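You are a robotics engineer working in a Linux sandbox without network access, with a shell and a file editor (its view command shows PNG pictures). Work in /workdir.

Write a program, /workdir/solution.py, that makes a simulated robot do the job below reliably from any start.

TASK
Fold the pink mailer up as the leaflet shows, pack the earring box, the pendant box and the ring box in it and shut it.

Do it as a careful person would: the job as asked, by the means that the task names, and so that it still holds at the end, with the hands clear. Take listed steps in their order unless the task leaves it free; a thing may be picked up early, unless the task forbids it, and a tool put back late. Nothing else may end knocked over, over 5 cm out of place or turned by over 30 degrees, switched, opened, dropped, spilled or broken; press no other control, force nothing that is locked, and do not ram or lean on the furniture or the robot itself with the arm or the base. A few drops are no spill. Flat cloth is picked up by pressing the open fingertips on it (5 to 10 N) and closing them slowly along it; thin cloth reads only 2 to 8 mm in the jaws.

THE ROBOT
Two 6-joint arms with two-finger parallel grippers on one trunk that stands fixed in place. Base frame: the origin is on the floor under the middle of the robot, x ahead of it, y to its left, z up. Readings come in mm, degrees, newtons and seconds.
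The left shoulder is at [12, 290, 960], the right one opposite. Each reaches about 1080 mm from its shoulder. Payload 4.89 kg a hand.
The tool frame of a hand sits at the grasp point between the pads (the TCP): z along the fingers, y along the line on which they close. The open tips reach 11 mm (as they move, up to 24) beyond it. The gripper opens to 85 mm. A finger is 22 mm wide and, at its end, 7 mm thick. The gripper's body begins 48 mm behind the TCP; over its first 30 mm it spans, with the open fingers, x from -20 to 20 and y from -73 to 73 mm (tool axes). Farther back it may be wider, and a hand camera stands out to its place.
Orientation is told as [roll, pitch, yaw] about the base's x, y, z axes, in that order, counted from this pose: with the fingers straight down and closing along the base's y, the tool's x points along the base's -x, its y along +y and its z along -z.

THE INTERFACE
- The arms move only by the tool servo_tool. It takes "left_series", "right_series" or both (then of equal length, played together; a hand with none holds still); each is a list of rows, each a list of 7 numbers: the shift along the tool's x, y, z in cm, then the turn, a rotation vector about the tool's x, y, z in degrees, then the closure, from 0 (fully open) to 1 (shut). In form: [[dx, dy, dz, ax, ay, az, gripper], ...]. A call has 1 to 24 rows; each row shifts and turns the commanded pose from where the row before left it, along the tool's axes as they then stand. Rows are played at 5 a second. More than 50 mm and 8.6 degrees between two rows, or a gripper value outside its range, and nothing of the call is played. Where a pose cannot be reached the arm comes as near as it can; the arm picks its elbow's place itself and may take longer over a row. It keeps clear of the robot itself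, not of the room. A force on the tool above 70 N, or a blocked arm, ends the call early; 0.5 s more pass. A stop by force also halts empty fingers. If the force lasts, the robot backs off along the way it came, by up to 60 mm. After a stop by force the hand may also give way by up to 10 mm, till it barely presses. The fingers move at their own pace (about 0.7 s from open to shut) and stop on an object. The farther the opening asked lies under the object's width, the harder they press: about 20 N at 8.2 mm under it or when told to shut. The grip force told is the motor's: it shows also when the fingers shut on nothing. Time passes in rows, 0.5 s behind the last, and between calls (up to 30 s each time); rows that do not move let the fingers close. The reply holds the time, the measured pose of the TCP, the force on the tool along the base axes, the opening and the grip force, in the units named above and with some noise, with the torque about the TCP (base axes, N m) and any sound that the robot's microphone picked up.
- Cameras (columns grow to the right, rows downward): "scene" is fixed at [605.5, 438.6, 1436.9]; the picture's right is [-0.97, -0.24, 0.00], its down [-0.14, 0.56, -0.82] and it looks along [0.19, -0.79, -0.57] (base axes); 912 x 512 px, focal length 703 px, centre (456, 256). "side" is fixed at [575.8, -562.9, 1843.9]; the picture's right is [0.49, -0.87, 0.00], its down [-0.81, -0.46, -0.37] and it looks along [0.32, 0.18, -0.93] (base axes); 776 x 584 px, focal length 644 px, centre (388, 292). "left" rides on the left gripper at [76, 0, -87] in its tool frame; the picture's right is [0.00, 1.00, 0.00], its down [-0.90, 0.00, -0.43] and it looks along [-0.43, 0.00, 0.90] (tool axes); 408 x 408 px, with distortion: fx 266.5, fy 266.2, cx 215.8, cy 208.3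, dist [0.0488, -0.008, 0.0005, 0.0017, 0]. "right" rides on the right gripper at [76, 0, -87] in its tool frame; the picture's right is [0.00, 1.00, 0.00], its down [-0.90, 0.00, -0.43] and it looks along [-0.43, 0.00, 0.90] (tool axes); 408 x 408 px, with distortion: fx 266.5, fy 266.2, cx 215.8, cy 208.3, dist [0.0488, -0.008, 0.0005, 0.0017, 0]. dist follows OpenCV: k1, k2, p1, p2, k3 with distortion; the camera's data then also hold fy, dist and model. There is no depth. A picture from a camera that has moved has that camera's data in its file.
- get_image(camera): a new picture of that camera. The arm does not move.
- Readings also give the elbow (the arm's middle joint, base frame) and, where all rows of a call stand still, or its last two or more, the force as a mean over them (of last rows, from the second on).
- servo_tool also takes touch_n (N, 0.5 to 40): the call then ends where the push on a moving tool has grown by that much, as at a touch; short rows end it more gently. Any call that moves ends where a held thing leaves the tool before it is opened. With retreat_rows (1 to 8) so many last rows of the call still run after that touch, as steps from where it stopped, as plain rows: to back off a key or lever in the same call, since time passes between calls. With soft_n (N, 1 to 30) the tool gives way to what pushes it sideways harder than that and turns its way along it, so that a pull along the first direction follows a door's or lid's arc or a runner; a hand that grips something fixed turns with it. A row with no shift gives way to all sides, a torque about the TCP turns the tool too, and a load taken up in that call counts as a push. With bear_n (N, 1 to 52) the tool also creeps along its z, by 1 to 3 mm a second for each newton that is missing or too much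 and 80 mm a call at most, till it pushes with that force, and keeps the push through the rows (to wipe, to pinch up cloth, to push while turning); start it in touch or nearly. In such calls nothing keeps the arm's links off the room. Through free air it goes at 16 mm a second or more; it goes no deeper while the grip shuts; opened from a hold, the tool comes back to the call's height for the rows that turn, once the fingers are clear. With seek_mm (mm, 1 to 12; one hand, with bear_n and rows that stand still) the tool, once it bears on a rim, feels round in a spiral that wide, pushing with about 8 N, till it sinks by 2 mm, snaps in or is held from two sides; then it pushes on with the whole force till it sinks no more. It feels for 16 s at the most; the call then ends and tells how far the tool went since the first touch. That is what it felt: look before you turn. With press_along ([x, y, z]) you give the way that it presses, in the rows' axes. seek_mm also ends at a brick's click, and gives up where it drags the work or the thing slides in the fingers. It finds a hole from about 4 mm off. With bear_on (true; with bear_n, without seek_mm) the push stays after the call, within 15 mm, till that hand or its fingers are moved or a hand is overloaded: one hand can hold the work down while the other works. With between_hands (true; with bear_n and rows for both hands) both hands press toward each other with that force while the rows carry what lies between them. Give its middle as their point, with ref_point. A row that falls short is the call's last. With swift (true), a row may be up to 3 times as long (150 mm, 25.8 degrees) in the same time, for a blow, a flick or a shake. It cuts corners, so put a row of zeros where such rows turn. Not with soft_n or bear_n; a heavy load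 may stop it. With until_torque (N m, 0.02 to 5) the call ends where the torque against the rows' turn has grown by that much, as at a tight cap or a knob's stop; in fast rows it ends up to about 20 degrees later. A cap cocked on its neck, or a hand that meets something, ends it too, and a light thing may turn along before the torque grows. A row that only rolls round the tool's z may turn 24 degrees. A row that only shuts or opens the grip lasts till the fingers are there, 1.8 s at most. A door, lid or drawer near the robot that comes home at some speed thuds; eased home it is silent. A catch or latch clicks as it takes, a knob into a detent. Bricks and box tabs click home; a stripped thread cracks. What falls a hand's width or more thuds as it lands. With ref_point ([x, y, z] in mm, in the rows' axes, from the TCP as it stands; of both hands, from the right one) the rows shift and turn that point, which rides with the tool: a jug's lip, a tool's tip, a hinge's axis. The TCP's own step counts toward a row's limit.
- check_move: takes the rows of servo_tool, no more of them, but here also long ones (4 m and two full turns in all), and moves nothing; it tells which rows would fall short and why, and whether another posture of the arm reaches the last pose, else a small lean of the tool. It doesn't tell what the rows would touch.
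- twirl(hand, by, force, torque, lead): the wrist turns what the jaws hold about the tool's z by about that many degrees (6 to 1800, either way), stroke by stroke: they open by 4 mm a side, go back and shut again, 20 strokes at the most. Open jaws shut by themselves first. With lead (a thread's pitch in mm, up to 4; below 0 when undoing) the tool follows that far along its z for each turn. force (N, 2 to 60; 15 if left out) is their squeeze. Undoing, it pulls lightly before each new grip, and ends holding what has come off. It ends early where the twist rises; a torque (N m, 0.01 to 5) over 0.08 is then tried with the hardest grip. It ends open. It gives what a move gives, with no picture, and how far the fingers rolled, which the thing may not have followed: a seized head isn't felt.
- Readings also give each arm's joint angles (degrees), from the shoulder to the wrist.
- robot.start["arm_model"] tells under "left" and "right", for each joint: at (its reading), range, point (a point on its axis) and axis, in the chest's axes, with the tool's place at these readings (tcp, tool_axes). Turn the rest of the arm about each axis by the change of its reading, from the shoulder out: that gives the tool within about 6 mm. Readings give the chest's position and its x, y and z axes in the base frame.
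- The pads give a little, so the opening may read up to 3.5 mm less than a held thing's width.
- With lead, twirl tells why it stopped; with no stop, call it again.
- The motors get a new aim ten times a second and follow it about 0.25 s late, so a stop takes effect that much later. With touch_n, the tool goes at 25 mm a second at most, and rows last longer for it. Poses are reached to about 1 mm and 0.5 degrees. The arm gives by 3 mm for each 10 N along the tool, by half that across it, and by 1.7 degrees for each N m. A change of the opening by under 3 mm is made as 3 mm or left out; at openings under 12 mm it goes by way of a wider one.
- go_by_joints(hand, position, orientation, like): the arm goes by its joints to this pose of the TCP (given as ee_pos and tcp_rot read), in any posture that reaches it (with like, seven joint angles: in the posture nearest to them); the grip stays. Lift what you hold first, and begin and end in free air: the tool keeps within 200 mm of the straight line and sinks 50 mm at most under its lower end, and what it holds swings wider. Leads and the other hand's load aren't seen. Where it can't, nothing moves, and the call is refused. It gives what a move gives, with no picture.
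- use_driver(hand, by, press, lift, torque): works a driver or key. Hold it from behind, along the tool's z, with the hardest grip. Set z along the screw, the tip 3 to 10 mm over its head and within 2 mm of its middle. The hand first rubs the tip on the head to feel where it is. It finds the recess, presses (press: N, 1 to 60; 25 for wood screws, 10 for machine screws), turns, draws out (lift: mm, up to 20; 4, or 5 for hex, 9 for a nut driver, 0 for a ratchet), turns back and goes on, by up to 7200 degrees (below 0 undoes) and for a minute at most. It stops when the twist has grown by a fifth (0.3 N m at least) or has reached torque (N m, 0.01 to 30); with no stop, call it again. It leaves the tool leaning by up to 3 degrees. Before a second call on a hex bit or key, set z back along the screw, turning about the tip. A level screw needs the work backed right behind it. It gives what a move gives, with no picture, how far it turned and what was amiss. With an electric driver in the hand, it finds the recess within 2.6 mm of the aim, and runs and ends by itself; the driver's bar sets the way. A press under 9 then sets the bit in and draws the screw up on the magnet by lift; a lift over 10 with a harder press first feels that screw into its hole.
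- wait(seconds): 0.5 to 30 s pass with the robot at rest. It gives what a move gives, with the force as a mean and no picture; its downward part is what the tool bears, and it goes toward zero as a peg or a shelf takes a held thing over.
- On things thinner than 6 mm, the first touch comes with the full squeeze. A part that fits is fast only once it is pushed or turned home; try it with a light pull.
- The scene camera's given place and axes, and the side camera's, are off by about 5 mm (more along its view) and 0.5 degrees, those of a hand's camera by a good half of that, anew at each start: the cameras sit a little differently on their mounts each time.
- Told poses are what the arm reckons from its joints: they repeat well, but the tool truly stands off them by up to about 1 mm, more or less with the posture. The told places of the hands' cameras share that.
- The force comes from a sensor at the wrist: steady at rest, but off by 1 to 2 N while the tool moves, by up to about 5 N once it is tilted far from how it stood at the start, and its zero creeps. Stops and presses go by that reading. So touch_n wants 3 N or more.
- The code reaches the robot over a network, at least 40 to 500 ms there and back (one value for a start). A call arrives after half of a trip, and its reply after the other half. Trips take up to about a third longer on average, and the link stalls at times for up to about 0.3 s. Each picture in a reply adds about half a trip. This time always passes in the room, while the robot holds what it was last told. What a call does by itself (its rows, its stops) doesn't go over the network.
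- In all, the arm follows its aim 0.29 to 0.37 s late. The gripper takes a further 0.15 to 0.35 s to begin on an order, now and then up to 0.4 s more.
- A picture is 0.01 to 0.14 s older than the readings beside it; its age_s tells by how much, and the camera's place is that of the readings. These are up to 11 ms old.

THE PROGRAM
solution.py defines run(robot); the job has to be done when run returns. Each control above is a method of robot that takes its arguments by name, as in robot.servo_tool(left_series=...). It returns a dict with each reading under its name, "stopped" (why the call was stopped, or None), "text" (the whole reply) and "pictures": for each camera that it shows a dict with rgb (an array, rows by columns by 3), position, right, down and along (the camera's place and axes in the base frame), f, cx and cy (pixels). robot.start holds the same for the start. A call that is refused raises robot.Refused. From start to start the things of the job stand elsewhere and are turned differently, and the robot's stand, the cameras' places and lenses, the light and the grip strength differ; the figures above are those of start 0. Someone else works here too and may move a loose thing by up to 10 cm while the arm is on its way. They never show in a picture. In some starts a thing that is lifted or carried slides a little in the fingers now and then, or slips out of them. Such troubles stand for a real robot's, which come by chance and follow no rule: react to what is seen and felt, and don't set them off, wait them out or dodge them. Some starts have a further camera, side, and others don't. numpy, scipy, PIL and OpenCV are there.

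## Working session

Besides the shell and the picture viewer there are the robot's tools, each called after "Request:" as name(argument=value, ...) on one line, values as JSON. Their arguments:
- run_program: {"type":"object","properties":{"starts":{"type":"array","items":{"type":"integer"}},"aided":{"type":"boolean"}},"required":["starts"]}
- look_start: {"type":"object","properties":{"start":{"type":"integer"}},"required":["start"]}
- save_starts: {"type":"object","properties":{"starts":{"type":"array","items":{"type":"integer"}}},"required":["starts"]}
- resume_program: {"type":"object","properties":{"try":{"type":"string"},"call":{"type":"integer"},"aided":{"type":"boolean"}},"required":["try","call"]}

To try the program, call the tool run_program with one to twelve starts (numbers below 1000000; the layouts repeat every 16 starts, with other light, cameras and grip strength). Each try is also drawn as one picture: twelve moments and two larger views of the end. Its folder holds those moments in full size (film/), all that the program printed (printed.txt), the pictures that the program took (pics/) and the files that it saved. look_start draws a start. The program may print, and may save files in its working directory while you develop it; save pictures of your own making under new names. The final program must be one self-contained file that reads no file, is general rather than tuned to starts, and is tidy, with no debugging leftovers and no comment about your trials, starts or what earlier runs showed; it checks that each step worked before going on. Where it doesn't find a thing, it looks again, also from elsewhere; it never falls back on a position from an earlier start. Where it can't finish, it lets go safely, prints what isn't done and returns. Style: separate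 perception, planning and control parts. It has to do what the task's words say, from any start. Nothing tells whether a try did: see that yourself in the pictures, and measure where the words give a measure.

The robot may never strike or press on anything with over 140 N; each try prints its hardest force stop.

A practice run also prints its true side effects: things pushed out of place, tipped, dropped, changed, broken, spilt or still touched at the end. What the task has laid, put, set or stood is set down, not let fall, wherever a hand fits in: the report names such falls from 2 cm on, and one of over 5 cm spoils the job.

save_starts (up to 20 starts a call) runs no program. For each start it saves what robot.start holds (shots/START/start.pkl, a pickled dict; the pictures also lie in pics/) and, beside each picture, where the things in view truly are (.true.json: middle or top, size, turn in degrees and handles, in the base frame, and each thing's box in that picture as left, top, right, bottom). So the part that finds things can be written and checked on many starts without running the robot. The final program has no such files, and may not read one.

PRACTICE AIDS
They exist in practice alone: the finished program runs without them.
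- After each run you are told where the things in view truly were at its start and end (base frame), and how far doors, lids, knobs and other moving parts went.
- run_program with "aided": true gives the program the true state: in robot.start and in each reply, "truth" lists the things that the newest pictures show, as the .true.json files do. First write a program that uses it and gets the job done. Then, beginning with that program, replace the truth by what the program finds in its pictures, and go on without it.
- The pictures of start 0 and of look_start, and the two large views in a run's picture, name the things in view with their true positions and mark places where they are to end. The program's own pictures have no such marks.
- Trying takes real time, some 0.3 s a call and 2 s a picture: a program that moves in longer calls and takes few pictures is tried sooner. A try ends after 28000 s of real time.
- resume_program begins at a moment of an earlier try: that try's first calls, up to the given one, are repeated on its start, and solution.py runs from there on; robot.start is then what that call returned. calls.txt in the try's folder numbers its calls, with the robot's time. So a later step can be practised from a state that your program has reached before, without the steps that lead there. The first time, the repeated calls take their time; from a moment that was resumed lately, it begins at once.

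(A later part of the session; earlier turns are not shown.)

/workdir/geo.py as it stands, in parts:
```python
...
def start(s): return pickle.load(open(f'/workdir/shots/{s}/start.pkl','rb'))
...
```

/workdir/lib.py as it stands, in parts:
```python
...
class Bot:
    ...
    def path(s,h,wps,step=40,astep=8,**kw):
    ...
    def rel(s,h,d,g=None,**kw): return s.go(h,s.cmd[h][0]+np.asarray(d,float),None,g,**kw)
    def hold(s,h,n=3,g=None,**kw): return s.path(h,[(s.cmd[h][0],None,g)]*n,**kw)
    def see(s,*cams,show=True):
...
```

Request:
resume_program(try="038_start0", call=407, aided=true)

```text
start 0: the program ran to its end; ended at 587 s after 39 calls; force stops 0; side effects: none; picture: runs/039_start0/film.png
truly, at the start (base frame, mm): pink mailer middle [824.0, -364.0, 741.0], turned -86.0 degrees; earring box middle [960.0, -184.0, 750.0], turned 140.0 degrees; pink mailer inside top [828.0, -364.0, 743.0], turned -86.0 degrees; pendant box middle [887.0, -96.0, 749.0], turned 177.0 degrees; ring box middle [795.0, -104.0, 752.0], turned 12.0 degrees; polish jar middle [755.0, 15.0, 760.0], turned -90.0 degrees; cleaner bottle middle [755.0, -42.0, 773.0], turned -90.0 degrees; pink mailer front wall middle [751.0, -370.0, 741.0], turned to 0.0 degrees (shut 90.0, open 0.0); pink mailer right front ear middle [760.0, -470.0, 741.0], turned to -0.0 degrees (shut 90.0, open 0.0); pink mailer left front ear middle [744.0, -269.0, 741.0], turned to -0.0 degrees (shut 90.0, open 0.0); wax stick middle [813.0, 15.0, 763.0], turned -90.0 degrees; ear back tin middle [817.0, -42.0, 760.0], turned -90.0 degrees; dusting brush middle [865.0, 15.0, 772.0], turned -90.0 degrees; pink mailer right outer wall middle [832.0, -472.0, 741.0], turned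 to -0.0 degrees (shut 90.0, open 0.0); pink mailer left outer wall middle [815.0, -257.0, 741.0], turned to -0.0 degrees (shut 90.0, open 0.0); pink mailer right wall top middle [834.0, -499.0, 741.0], turned to -0.0 degrees (shut 90.0, open 0.0)
truly, at the end (base frame, mm): pink mailer middle [698.0, -335.0, 741.0], turned -91.0 degrees; earring box middle [960.0, -184.0, 750.0], turned 140.0 degrees; pendant box middle [887.0, -96.0, 749.0], turned 177.0 degrees; ring box middle [795.0, -104.0, 752.0], turned 12.0 degrees; pink mailer right lid wing middle [697.0, -407.0, 805.0], turned to 89.2 degrees (shut 90.0, open 0.0); pink mailer right wall top middle [697.0, -415.0, 790.0], turned to 88.9 degrees (shut 90.0, open 0.0); pink mailer tuck flap middle [659.0, -334.0, 830.0], turned to 91.6 degrees (shut 90.0, open 0.0); pink mailer right outer wall middle [697.0, -418.0, 766.0], turned to 89.4 degrees (shut 90.0, open 0.0); pink mailer lid middle [709.0, -335.0, 818.0], turned to 51.6 degrees (shut 90.0, open 0.0); pink mailer front wall middle [649.0, -334.0, 765.0], turned to 89.3 degrees (shut 90.0, open 0.0); pink mailer back wall middle [747.0, -336.0, 766.0], turned to 91.0 degrees (shut 90.0, open 0.0); pink mailer left lid wing middle [699.0, -263.0, 805.0], turned to 89.0 degrees (shut 90.0, open 0.0); pink mailer left wall top middle [700.0, -255.0, 790.0], turned to 89.6 degrees (shut 90.0, open 0.0); pink mailer left inner wall middle [700.0, -258.0, 766.0], turned to 89.5 degrees (shut 90.0, open 0.0); pink mailer left front ear middle [671.0, -254.0, 764.0], turned to 89.4 degrees (shut 90.0, open 0.0); pink mailer left outer wall middle [700.0, -251.0, 766.0], turned to 89.4 degrees (shut 90.0, open 0.0)
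truly, parts that move: pink mailer front wall turns from 90 (shut) to 0 (open) degrees: 0 at the start, 0 to 89.6 on the way, 89.3 at the end; pink mailer right front ear turns from 90 (shut) to 0 (open) degrees: -0 at the start, -0 to 90 on the way, 89.4 at the end; pink mailer left front ear turns from 90 (shut) to 0 (open) degrees: -0 at the start, -0 to 90 on the way, 89.4 at the end; pink mailer right outer wall turns from 90 (shut) to 0 (open) degrees: -0 at the start, -0 to 90.5 on the way, 89.4 at the end; pink mailer left outer wall turns from 90 (shut) to 0 (open) degrees: -0 at the start, -0 to 90.5 on the way, 89.4 at the end; pink mailer right wall top turns from 90 (shut) to 0 (open) degrees: -0 at the start, -0 to 90.4 on the way, 88.9 at the end; pink mailer left wall top turns from 90 (shut) to 0 (open) degrees: 91.6 at the start, 89.6 to 92 on the way, 89.6 at the end; pink mailer left inner wall turns from 90 (shut) to 0 (open) degrees: 89 at the start, 88.6 to 89.6 on the way, 89.5 at the end
1.9 0.1 1.3] o 22.7  
13 SEE [702.0, -335.0, 741.0] -91.0 0 bw=90 fw=90 liw=90 llw=89 low=89 lwt=90 lid=5 riw=90 rlw=89 rwt=89 tf=107
14 r [ 721.5 -335.3  886.2] e [ 0.7 -0.1  1.3] 0.2 F [1.9 0.6 4.2] o 23.5  
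15 SEE [700.0, -335.0, 741.0] -91.0 0 bw=92 fw=90 liw=90 llw=89 low=89 lwt=90 lid=13 riw=90 rlw=89 rwt=89 tf=117
16 r [ 700.4 -335.   873.6] e [ 0.5 -0.   1.2] 0.2 F [2.4 1.  3.9] o 24.1  
17 SEE [699.0, -335.0, 741.0] -91.0 0 bw=92 fw=90 liw=90 llw=89 low=89 lwt=90 lid=27 riw=90 rlw=89 rwt=89 tf=123
18 r [ 682.2 -334.6  856.7] e [0.4 0.3 0.7] 0.3 F [ 1.  -0.2  3.7] o 26.0  
19 SEE [698.0, -335.0, 741.0] -91.0 0 bw=92 fw=90 lfe=89 liw=90 llw=89 lwt=90 lid=42 riw=90 rlw=89 rwt=89 tf=126
20 r [ 671.1 -334.4  840.4] e [-0.1  0.3  1.4] 0.2 F [1.1 0.7 3.4] o 26.9  
21 SEE [699.0, -335.0, 741.0] -91.0 0 bw=92 fw=90 lfe=89 liw=90 llw=89 lwt=90 lid=56 riw=90 rlw=89 rwt=89 tf=125
22 r [ 666.2 -334.4  825.6] e [-0.5  0.7  1.1] 0.2 F [-0.3 -0.4  3.4] o 26.9  
23 SEE [703.0, -335.0, 741.0] -91.0 0 bw=92 fw=90 lfe=89 liw=90 llw=89 lwt=90 lid=68 rfe=89 rlw=89 rwt=89 tf=123
24 r [ 659.1 -334.2  823.4] e [ 0.1 -0.1  0.4] 0.3 F [ 1.8 -0.5  2.5] o 45.9  
25 SEE [700.0, -335.0, 741.0] -91.0 0 fw=90 lfe=89 liw=90 llw=89 lwt=90 lid=68 rfe=89 riw=90 rlw=89 rwt=89 tf=103
26 r [ 662.7 -334.3  829.6] e [0.8 0.2 0.6] 0.3 F [ 0.5 -0.7  2.2] o 49.3  
27 SEE [699.0, -335.0, 741.0] -91.0 0 bw=92 fw=90 lfe=89 liw=90 llw=89 lwt=90 lid=70 rfe=89 rlw=89 rwt=89 tf=103
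28 r [ 660.9 -334.3  821.3] e [ 0.2 -0.1  0.5] 0.3 F [0.2 0.  3.2] o 49.3  
29 SEE [699.0, -335.0, 741.0] -91.0 0 fw=90 lfe=89 liw=90 llw=89 lwt=90 lid=78 rfe=89 riw=90 rlw=89 rwt=89 tf=99
30 r [ 660.1 -334.3  814. ] e [ 1.2 -0.   1.2] 0.3 F [ 0.1 -0.8  3.6] o 49.3  
31 SEE [699.0, -335.0, 741.0] -91.0 0 fw=90 lfe=89 liw=90 llw=89 lwt=90 lid=84 rfe=89 riw=90 rlw=89 rwt=89 tf=96
32 r [ 660.  -334.2  809.2] e [0.1 0.1 1. ] 0.3 F [-0.2  1.   3.8] o 49.3  
33 SEE [699.0, -335.0, 741.0] -91.0 0 fw=89 lfe=89 liw=90 llw=89 lwt=90 lid=90 rfe=89 riw=90 rlw=89 rwt=89 tf=92
34 r [ 660.2 -334.3  804.3] e [1.  0.1 3.1] 0.5 F [ 1.1 -0.2  8.7] o 50.4  
35 SEE [699.0, -335.0, 741.0] -91.0 0 fw=89 lfe=89 liw=90 llw=89 lwt=90 lid=92 rfe=89 riw=90 rlw=89 rwt=89 tf=92
36 r [ 660.2 -334.3  884.3] e [ 0.5  0.1 -0.4] 0.3 F [ 0.8  0.2 -0.1] o 48.7  
37 r [ 660.2 -434.3  884.3] e [ 0.6  0.9 -0.3] 0.3 F [ 1.8 -0.1  0.1] o 48.7  
39 SEE [698.0, -335.0, 741.0] -91.0 0 bw=91 fw=89 liw=90 llw=89 lwt=90 lid=52 rfe=89 riw=90 rlw=89 row=89 rwt=89 tf=92
```

```bash
cd /workdir; grep -c heard runs/039_start0/printed.txt
cat > solution.py <<'EOF'
import sys,os; sys.path.insert(0,'/workdir')
from lib import *
def run(robot):
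    b=Bot(robot); b.dec=1; b.lax=True; b.see('side')
    for i in range(5):
        b.rel('right',[0,0,-3]); b.hold('right',3); b.see('side')
    for i in range(6):
        b.rel('right',[0,0,4]); b.see('side')
    b.rel('right',[0,0,60]); b.rel('right',[0,-100,0]); b.see('side','scene')
EOF
```

```text
0
```

Request:
resume_program(try="039_start0", call=440, aided=true)

```text
start 0: the program ran to its end; ended at 605 s after 32 calls; force stops 0; side effects: none; picture: runs/040_start0/film.png
truly, at the start (base frame, mm): pink mailer middle [824.0, -364.0, 741.0], turned -86.0 degrees; earring box middle [960.0, -184.0, 750.0], turned 140.0 degrees; pink mailer inside top [828.0, -364.0, 743.0], turned -86.0 degrees; pendant box middle [887.0, -96.0, 749.0], turned 177.0 degrees; ring box middle [795.0, -104.0, 752.0], turned 12.0 degrees; polish jar middle [755.0, 15.0, 760.0], turned -90.0 degrees; cleaner bottle middle [755.0, -42.0, 773.0], turned -90.0 degrees; pink mailer front wall middle [751.0, -370.0, 741.0], turned to 0.0 degrees (shut 90.0, open 0.0); pink mailer right front ear middle [760.0, -470.0, 741.0], turned to -0.0 degrees (shut 90.0, open 0.0); pink mailer left front ear middle [744.0, -269.0, 741.0], turned to -0.0 degrees (shut 90.0, open 0.0); wax stick middle [813.0, 15.0, 763.0], turned -90.0 degrees; ear back tin middle [817.0, -42.0, 760.0], turned -90.0 degrees; dusting brush middle [865.0, 15.0, 772.0], turned -90.0 degrees; pink mailer right outer wall middle [832.0, -472.0, 741.0], turned to -0.0 degrees (shut 90.0, open 0.0); pink mailer left outer wall middle [815.0, -257.0, 741.0], turned to -0.0 degrees (shut 90.0, open 0.0); pink mailer right wall top middle [834.0, -499.0, 741.0], turned to -0.0 degrees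 (shut 90.0, open 0.0)
truly, at the end (base frame, mm): pink mailer middle [699.0, -335.0, 741.0], turned -91.0 degrees; earring box middle [960.0, -184.0, 750.0], turned 140.0 degrees; pink mailer inside top [703.0, -335.0, 743.0], turned -91.0 degrees; pendant box middle [887.0, -96.0, 749.0], turned 177.0 degrees; ring box middle [795.0, -104.0, 752.0], turned 12.0 degrees; pink mailer right wall top middle [698.0, -415.0, 790.0], turned to 88.9 degrees (shut 90.0, open 0.0); pink mailer right lid wing middle [695.0, -407.0, 789.0], turned to 89.2 degrees (shut 90.0, open 0.0); pink mailer right front ear middle [670.0, -415.0, 764.0], turned to 89.4 degrees (shut 90.0, open 0.0); pink mailer right outer wall middle [698.0, -418.0, 766.0], turned to 89.4 degrees (shut 90.0, open 0.0); pink mailer right inner wall middle [698.0, -411.0, 766.0], turned to 90.2 degrees (shut 90.0, open 0.0); pink mailer tuck flap middle [655.0, -334.0, 799.0], turned to 102.0 degrees (shut 90.0, open 0.0); pink mailer lid middle [702.0, -335.0, 805.0], turned to 70.2 degrees (shut 90.0, open 0.0); pink mailer right back ear middle [726.0, -415.0, 764.0], turned to 89.4 degrees (shut 90.0, open 0.0); pink mailer front wall middle [650.0, -334.0, 765.0], turned to 89.3 degrees (shut 90.0, open 0.0); pink mailer back wall middle [748.0, -336.0, 766.0], turned to 91.1 degrees (shut 90.0, open 0.0); pink mailer left lid wing middle [697.0, -263.0, 789.0], turned to 89.0 degrees (shut 90.0, open 0.0)
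truly, parts that move: pink mailer front wall turns from 90 (shut) to 0 (open) degrees: 0 at the start, 0 to 89.6 on the way, 89.3 at the end; pink mailer right front ear turns from 90 (shut) to 0 (open) degrees: -0 at the start, -0 to 89.4 on the way, 89.4 at the end; pink mailer left front ear turns from 90 (shut) to 0 (open) degrees: -0 at the start, -0 to -0 on the way, -0 at the end; pink mailer right outer wall turns from 90 (shut) to 0 (open) degrees: -0 at the start, -0 to 89.6 on the way, 89.4 at the end; pink mailer left outer wall turns from 90 (shut) to 0 (open) degrees: -0 at the start, -0 to 89.4 on the way, 89.4 at the end; pink mailer right wall top turns from 90 (shut) to 0 (open) degrees: -0 at the start, -0 to 90.1 on the way, 88.9 at the end; pink mailer right inner wall turns from 90 (shut) to 0 (open) degrees: 90.5 at the start, 90.2 to 90.5 on the way, 90.2 at the end; pink mailer right back ear turns from 90 (shut) to 0 (open) degrees: 89.4 at the start, 89.4 to 89.4 on the way, 89.4 at the end
riw=90.2 rlw=89.2 rwt=88.9 tf=91.7
8 r [ 660.1 -334.3  801. ] e [2.5 0.1 5.1] 0.9 F [ 4.3 -1.9 13.2] o 52.1  
9 r [ 660.1 -334.3  801. ] e [2.9 0.1 5. ] 0.8 F [ 3.6 -2.5 12. ] o 52.1  
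10 SEE [698.0, -335.0, 741.0] -91.0 0 bw=91.5 fw=89.2 llw=89.0 low=89.4 lwt=89.6 lid=91.4 rfe=89.4 riw=90.2 rlw=89.2 rwt=88.9 tf=91.7
11 r [ 660.1 -334.3  798. ] e [3.4 0.1 6.5] 1.2 F [ 6.1 -1.1 16.1] o 53.5  
12 r [ 660.1 -334.3  798. ] e [3.4 0.1 6.5] 1.2 F [ 6.4 -1.3 16.2] o 53.5  
13 SEE [698.0, -335.0, 741.0] -91.0 0 bw=91.6 fw=89.1 llw=89.0 low=89.4 lwt=89.6 lid=91.3 rfe=89.4 riw=90.2 rlw=89.2 rwt=88.9 tf=91.7
14 r [ 660.1 -334.3  795. ] e [2.2 0.1 4.4] 0.5 F [ 3.2  1.5 10.4] o 55.7  
15 r [ 660.1 -334.3  795. ] e [ 1.4 -0.1  2.4] 0.2 F [2.2 0.6 7.5] o 55.2  
16 SEE [689.0, -335.0, 741.0] -91.0 0 bw=91.6 fw=89.0 llw=89.0 low=89.4 lwt=89.6 lid=91.2 rfe=89.4 riw=90.2 rlw=89.2 rwt=88.9 tf=91.7
17 r [ 660.1 -334.3  799. ] e [0.4 0.  0.5] 0.2 F [1.  0.3 4.1] o 53.2  
18 SEE [689.0, -335.0, 741.0] -91.0 0 bw=91.6 fw=89.1 llw=89.0 low=89.4 lwt=89.6 lid=91.2 rfe=89.4 riw=90.2 rlw=89.2 rwt=88.9 tf=91.7
19 r [ 660.1 -334.3  803. ] e [ 0.2  0.1 -1.2] 0.3 F [0.2 0.2 1.6] o 52.4  stopped in row 1 (right hand): the held thing left the tool
20 SEE [690.0, -335.0, 741.0] -91.0 0 bw=91.4 fw=89.2 llw=89.0 low=89.4 lwt=89.6 lid=91.4 rfe=89.4 riw=90.2 rlw=89.2 rwt=88.9 tf=91.5
21 r [ 660.3 -334.2  805.8] e [-0.2  0.  -0.1] 0.3 F [0.4 0.4 1.7] o 50.7  
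22 SEE [694.0, -335.0, 741.0] -91.0 0 bw=91.3 fw=89.3 llw=89.0 low=89.4 lwt=89.6 lid=91.5 rfe=89.4 riw=90.2 rlw=89.2 rwt=88.9 tf=91.2
23 r [ 660.3 -334.2  809.8] e [-0.3 -0.2  0.4] 0.2 F [ 0.7 -0.2  1.7] o 49.3  
24 SEE [699.0, -335.0, 741.0] -91.0 0 bw=91.2 fw=89.3 llw=89.0 low=89.4 lwt=89.6 lid=89.9 rfe=89.4 riw=90.2 rlw=89.2 rwt=88.9 tf=91.2
25 r [ 660.3 -334.2  813.8] e [-0.2  0.1 -0.3] 0.3 F [0.7 0.8 0. ] o 49.3  
26 SEE [700.0, -335.0, 741.0] -91.0 0 bw=91.2 fw=89.3 llw=89.0 low=89.4 lwt=89.6 lid=86.9 rfe=89.4 riw=90.2 rlw=89.2 rwt=88.9 tf=92.5
27 r [ 660.3 -334.2  817.8] e [-0.3  0.1 -0.3] 0.3 F [1.  0.  0.3] o 49.3  
28 SEE [700.0, -335.0, 741.0] -91.0 0 bw=91.2 fw=89.3 llw=89.0 low=89.4 lwt=89.6 lid=83.1 rfe=89.4 riw=90.2 rlw=89.2 rwt=88.9 tf=95.6
29 r [ 660.3 -334.2  877.8] e [0.1 0.1 0.2] 0.2 F [ 0.6 -0.5  0.4] o 49.3  
30 r [ 660.3 -434.2  877.8] e [ 0.3  0.2 -0.9] 0.4 F [ 0.6  0.6 -1. ] o 48.7  
32 SEE [699.0, -335.0, 741.0] -91.0 0 bw=91.1 fw=89.3 llw=89.0 lid=70.2 rbe=89.4 rfe=89.4 riw=90.2 rlw=89.2 row=89.4 rwt=88.9 tf=102.0
```

```bash
cd /workdir
for r in 016 017 018 019 020 021; do echo == $r; tail -n +4 runs/${r}_start0/solution.py | cut -c1-260; done
```

```text
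== 016
    b=Bot(robot); b.see('side'); M=b.M(); b.quiet=True
    for n,step,yaw in((15,5,-150),(8,5,-90),(25,10,-150),(15,2.5,-90),(15,10,-150)):
        b.slide(M,Mf(800,-370,yaw),X=-135,n=n,step=step); b.see('right','side'); M=b.M()
== 017
def run(robot):
    b=Bot(robot); b.see('side'); M=b.M(); b.quiet=True
    for i in range(5):
        d=wrap(180-M.yaw); e=np.array([742,-290,740])-M.o
        if abs(d)<3 and abs(e).max()<4: break
        if abs(d)>30: e=np.array([790,-340,740])-M.o
        b.slide(M,Mf(*(M.o+e)[:2],M.yaw+d*1.25),X=-126,n=20,step=8,g=0,flip=1); b.see('right','side'); M=b.M()
    else: raise RuntimeError('pose')
    b.go('right',[560,-400,900],R0,1)
    RL=tilted(-70,35,180)
    b.go('left',[600,-100,950],tilted(-70,0,180),1)
    b.pin('left',M(-45,-30,3),RL,30); print('held',b.n)
    C=Card(M)
    fold(b,'right',C,'rfe',-70,33,168,tilted(-10,45,180))
    fold(b,'right',C,'rbe',70,33,168,tilted(15,45,180))
    print('ears',b.n)
    fold(b,'right',C,'row',0,85,90,tilted(0,45,180))
    b.unpin('left'); b.go('left',[600,50,950],tilted(-70,0,180)); b.see('side'); print('P1 done',b.n)
== 018
    b=Bot(robot); b.quiet=True; b.see('side')
    LH=lambda: b.go('left',[600,50,950],tilted(-70,0,180))
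    LH(); b.go('right',[560,-380,900]); b.go('right',[650,-360,920],R0)
    C=Card(b.M(),rfe=90,rbe=90)
    b.carry(C,'rbe',Mf(820,-350,180),flip=-1); b.see('side'); C=Card(b.M(),rfe=90,rbe=90)
    b.carry(C,'rbe',Mf(850,-350,90),flip=-1); b.see('side','right'); M=b.M(); C=Card(M,rfe=90,rbe=90)
    b.go('right',[560,-420,900],R0,1)
    b.go('left',[650,-150,950])
    b.pin('left',M(45,115,3),tilted(-70,35,180),30)
    fold(b,'right',C,'tf',-25,31,172,tilted(10,45,180))
    b.unpin('left'); LH(); b.go('right',[560,-380,900]); b.go('right',[650,-360,920],R0); b.see('side'); print('P2 done',b.n)
    C=Card(b.M(),rfe=90,rbe=90)
    b.carry(C,'rbe',Mf(710,-350,25),flip=-1); b.see('side','right'); M=b.M(); C=Card(M,rfe=90,rbe=90)
    b.go('right',[760,-420,950]); b.go('right',[560,-480,950],R0,1); b.see('side'); print('P3 placed',b.n)
== 019
    b=Bot(robot); b.quiet=True; b.see('side')
    LH=lambda: b.go('left',[600,50,950],tilted(-70,0,180))
    C=Card(b.M(),rfe=90,rbe=90)
    b.carry(C,'rbe',Mf(850,-350,90)); b.see('side','right'); M=b.M(); C=Card(M,rfe=90,rbe=90)
    b.fly('right',[560,-420,900],R0,1)
    b.go('left',[650,-150,950])
    b.pin('left',M(45,115,3),tilted(-70,35,180),30)
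    fold(b,'right',C,'tf',-25,31,172,tilted(10,45,180))
    b.unpin('left'); LH(); b.go('right',[560,-380,900]); b.go('right',[650,-360,920],R0); b.see('side'); print('P2 done',b.n)
    C=Card(b.M(),rfe=90,rbe=90)
    b.carry(C,'rbe',Mf(710,-350,25)); b.see('side','right'); M=b.M(); C=Card(M,rfe=90,rbe=90)
    b.go('right',[760,-420,950]); b.fly('right',[560,-480,950],R0,1); b.see('side'); print('P3 placed',b.n)
== 020
    b=Bot(robot); b.quiet=True; b.see('side'); M=b.M(); C=Card(M)
    LH=lambda: b.fly('left',[600,50,950],tilted(-70,0,180))
    b.go('left',[650,-150,950])
    b.pin('left',M(30,30,3),tilted(-75,35,180),30)
    fold(b,'right',C,'lfe',-70,33,170,tilted(42,45,180))
    fold(b,'right',C,'lbe',70,33,170,tilted(10,45,180))
    fold(b,'right',C,'low',0,85,95,tilted(25,45,180))
    b.unpin('left'); LH(); b.go('right',[560,-420,900]); b.go('right',[650,-400,920],R0); b.see('side'); print('P3 done',b.n)
    E=dict(rfe=90,rbe=90,lfe=90,lbe=90)
    b.carry(Card(b.M(),**E),'rfe',Mf(760,-390,0)); b.see('side')
    b.carry(Card(b.M(),**E),'rfe',Mf(700,-330,-90)); b.see('side','right'); M=b.M(); C=Card(M,**E); print('P4',b.n)
    b.go('right',[650,-480,950]); b.go('left',[650,-150,950])
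    b.pin('left',M(-5,-5,3),tilted(-70,35,180),30); print('P4 held',b.n)
    raise_wall(b,'right',C,'rfe',45,-40); print('front',b.n)
    raise_wall(b,'right',C,'rbe',45,-35); print('back',b.n)
== 021
    b=Bot(robot); b.quiet=True; b.see('side','right'); M=b.M()
    E=dict(rfe=90,rbe=90,lfe=90,lbe=90); C=Card(M,**E)
    raise_wall(b,'right',C,'rfe',-48,40,amax=92); print('front',b.n)
    raise_wall(b,'right',C,'rbe',-45,35,amax=92); print('back',b.n)
    b.unpin('left',100); b.fly('left',[620,-50,950]); b.see('side'); M=b.M(); print('free',b.n)
```

```bash
cd /workdir; python3 - <<'EOF'
import json,glob,pickle,numpy as np
for s in range(16):
    T={}
    for f in glob.glob(f'shots/{s}/pics/*.true.json'):
        for x in json.load(open(f))['things']: T[x['name']]=x
    st=pickle.load(open(f'shots/{s}/start.pkl','rb'))
    g=lambda n:(T[n]['centre'][:2]+[T[n].get('yaw')]) if n in T else None
    print(s,g('pink mailer'),g('earring box'),g('pendant box'),g('ring box'),'bottle',g('cleaner bottle'),list(st['pictures']),np.round(st['right_ee_pos']),np.round(st['left_ee_pos']))
EOF
```

```text
0 [824.0, -364.0, -86.0] [960.0, -184.0, 140.0] [887.0, -96.0, 177.0] [795.0, -104.0, 12.0] bottle [755.0, -42.0, -90.0] ['scene', 'right', 'left', 'side'] [ 539. -396. 1006.] [552.  97. 998.]
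1 [758.0, -342.0, -85.0] [636.0, -87.0, 158.0] [651.0, -187.0, 51.0] [899.0, -168.0, 45.0] bottle [705.0, -42.0, -90.0] ['scene', 'right', 'left', 'side'] [ 475. -395. 1064.] [ 634.  106. 1042.]
2 [711.0, -406.0, -86.0] [715.0, -109.0, 173.0] [783.0, -200.0, -167.0] [917.0, -98.0, 54.0] bottle [705.0, -42.0, -90.0] ['scene', 'right', 'left', 'side'] [ 500. -542. 1027.] [ 557.   63. 1048.]
3 [835.0, -423.0, -65.0] [717.0, -172.0, 71.0] [936.0, -184.0, 172.0] [854.0, -213.0, 134.0] bottle [755.0, -92.0, -90.0] ['scene', 'right', 'left', 'side'] [ 594. -459. 1080.] [ 561.  -15. 1024.]
4 [773.0, -451.0, -76.0] [722.0, -195.0, 131.0] [881.0, -188.0, 50.0] [887.0, -279.0, -158.0] bottle [705.0, -92.0, -90.0] ['scene', 'right', 'left', 'side'] [ 420. -512. 1016.] [ 559.  -28. 1073.]
5 [727.0, -462.0, -44.0] [926.0, -197.0, 85.0] [826.0, -88.0, -93.0] [796.0, -208.0, -172.0] bottle [705.0, -42.0, -90.0] ['scene', 'right', 'left', 'side'] [ 446. -452. 1011.] [ 603.  -39. 1006.]
6 [774.0, -379.0, 44.0] [732.0, -103.0, 159.0] [810.0, -152.0, 11.0] [965.0, -228.0, -118.0] bottle [705.0, -42.0, -90.0] ['scene', 'right', 'left', 'side'] [ 449. -477. 1081.] [ 553.   93. 1087.]
7 [828.0, -386.0, -177.0] [735.0, -179.0, -172.0] [852.0, -209.0, -119.0] [939.0, -151.0, -13.0] bottle None ['scene', 'right', 'left', 'side'] [ 641. -467. 1024.] [ 554.   84. 1049.]
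8 [792.0, -363.0, -82.0] [796.0, -102.0, -94.0] [707.0, -109.0, 142.0] [884.0, -113.0, -23.0] bottle [705.0, -42.0, -90.0] ['scene', 'right', 'left', 'side'] [ 457. -440.  992.] [553.  91. 982.]
9 [815.0, -434.0, 24.0] [657.0, -176.0, 178.0] [774.0, -144.0, 0.0] [918.0, -210.0, 170.0] bottle [705.0, -42.0, -90.0] ['scene', 'right', 'left', 'side'] [ 487. -437.  977.] [ 559.   43. 1059.]
10 [824.0, -372.0, -81.0] [682.0, -153.0, -24.0] [790.0, -98.0, 107.0] [917.0, -176.0, -19.0] bottle [705.0, -42.0, -90.0] ['scene', 'right', 'left', 'side'] [ 531. -478. 1061.] [ 559.   45. 1039.]
11 [766.0, -498.0, -97.0] [728.0, -214.0, -16.0] [920.0, -274.0, -124.0] [683.0, -298.0, -28.0] bottle [755.0, -142.0, -90.0] ['scene', 'right', 'left', 'side'] [ 417. -583. 1043.] [ 560.  -24. 1017.]
12 [877.0, -329.0, 166.0] [714.0, -191.0, 22.0] [818.0, -124.0, -25.0] [949.0, -179.0, 178.0] bottle [755.0, -42.0, -90.0] ['scene', 'right', 'left', 'side'] [ 561. -546. 1062.] [ 595.  109. 1056.]
13 [819.0, -430.0, 169.0] [720.0, -255.0, -18.0] [832.0, -173.0, 124.0] [869.0, -259.0, 164.0] bottle [705.0, -92.0, -90.0] ['scene', 'right', 'left', 'side'] [ 511. -522. 1027.] [ 560.   24. 1077.]
14 [774.0, -475.0, -58.0] [727.0, -208.0, 83.0] [806.0, -156.0, -95.0] [944.0, -263.0, 167.0] bottle [705.0, -92.0, -90.0] ['scene', 'right', 'left', 'side'] [ 422. -470.  987.] [ 560.   -2. 1080.]
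15 [822.0, -468.0, -78.0] [765.0, -229.0, 81.0] [652.0, -259.0, 36.0] [845.0, -223.0, -31.0] bottle [705.0, -142.0, -90.0] ['scene', 'right', 'left', 'side'] [ 373. -464. 1016.] [ 560.  -27. 1002.]
```

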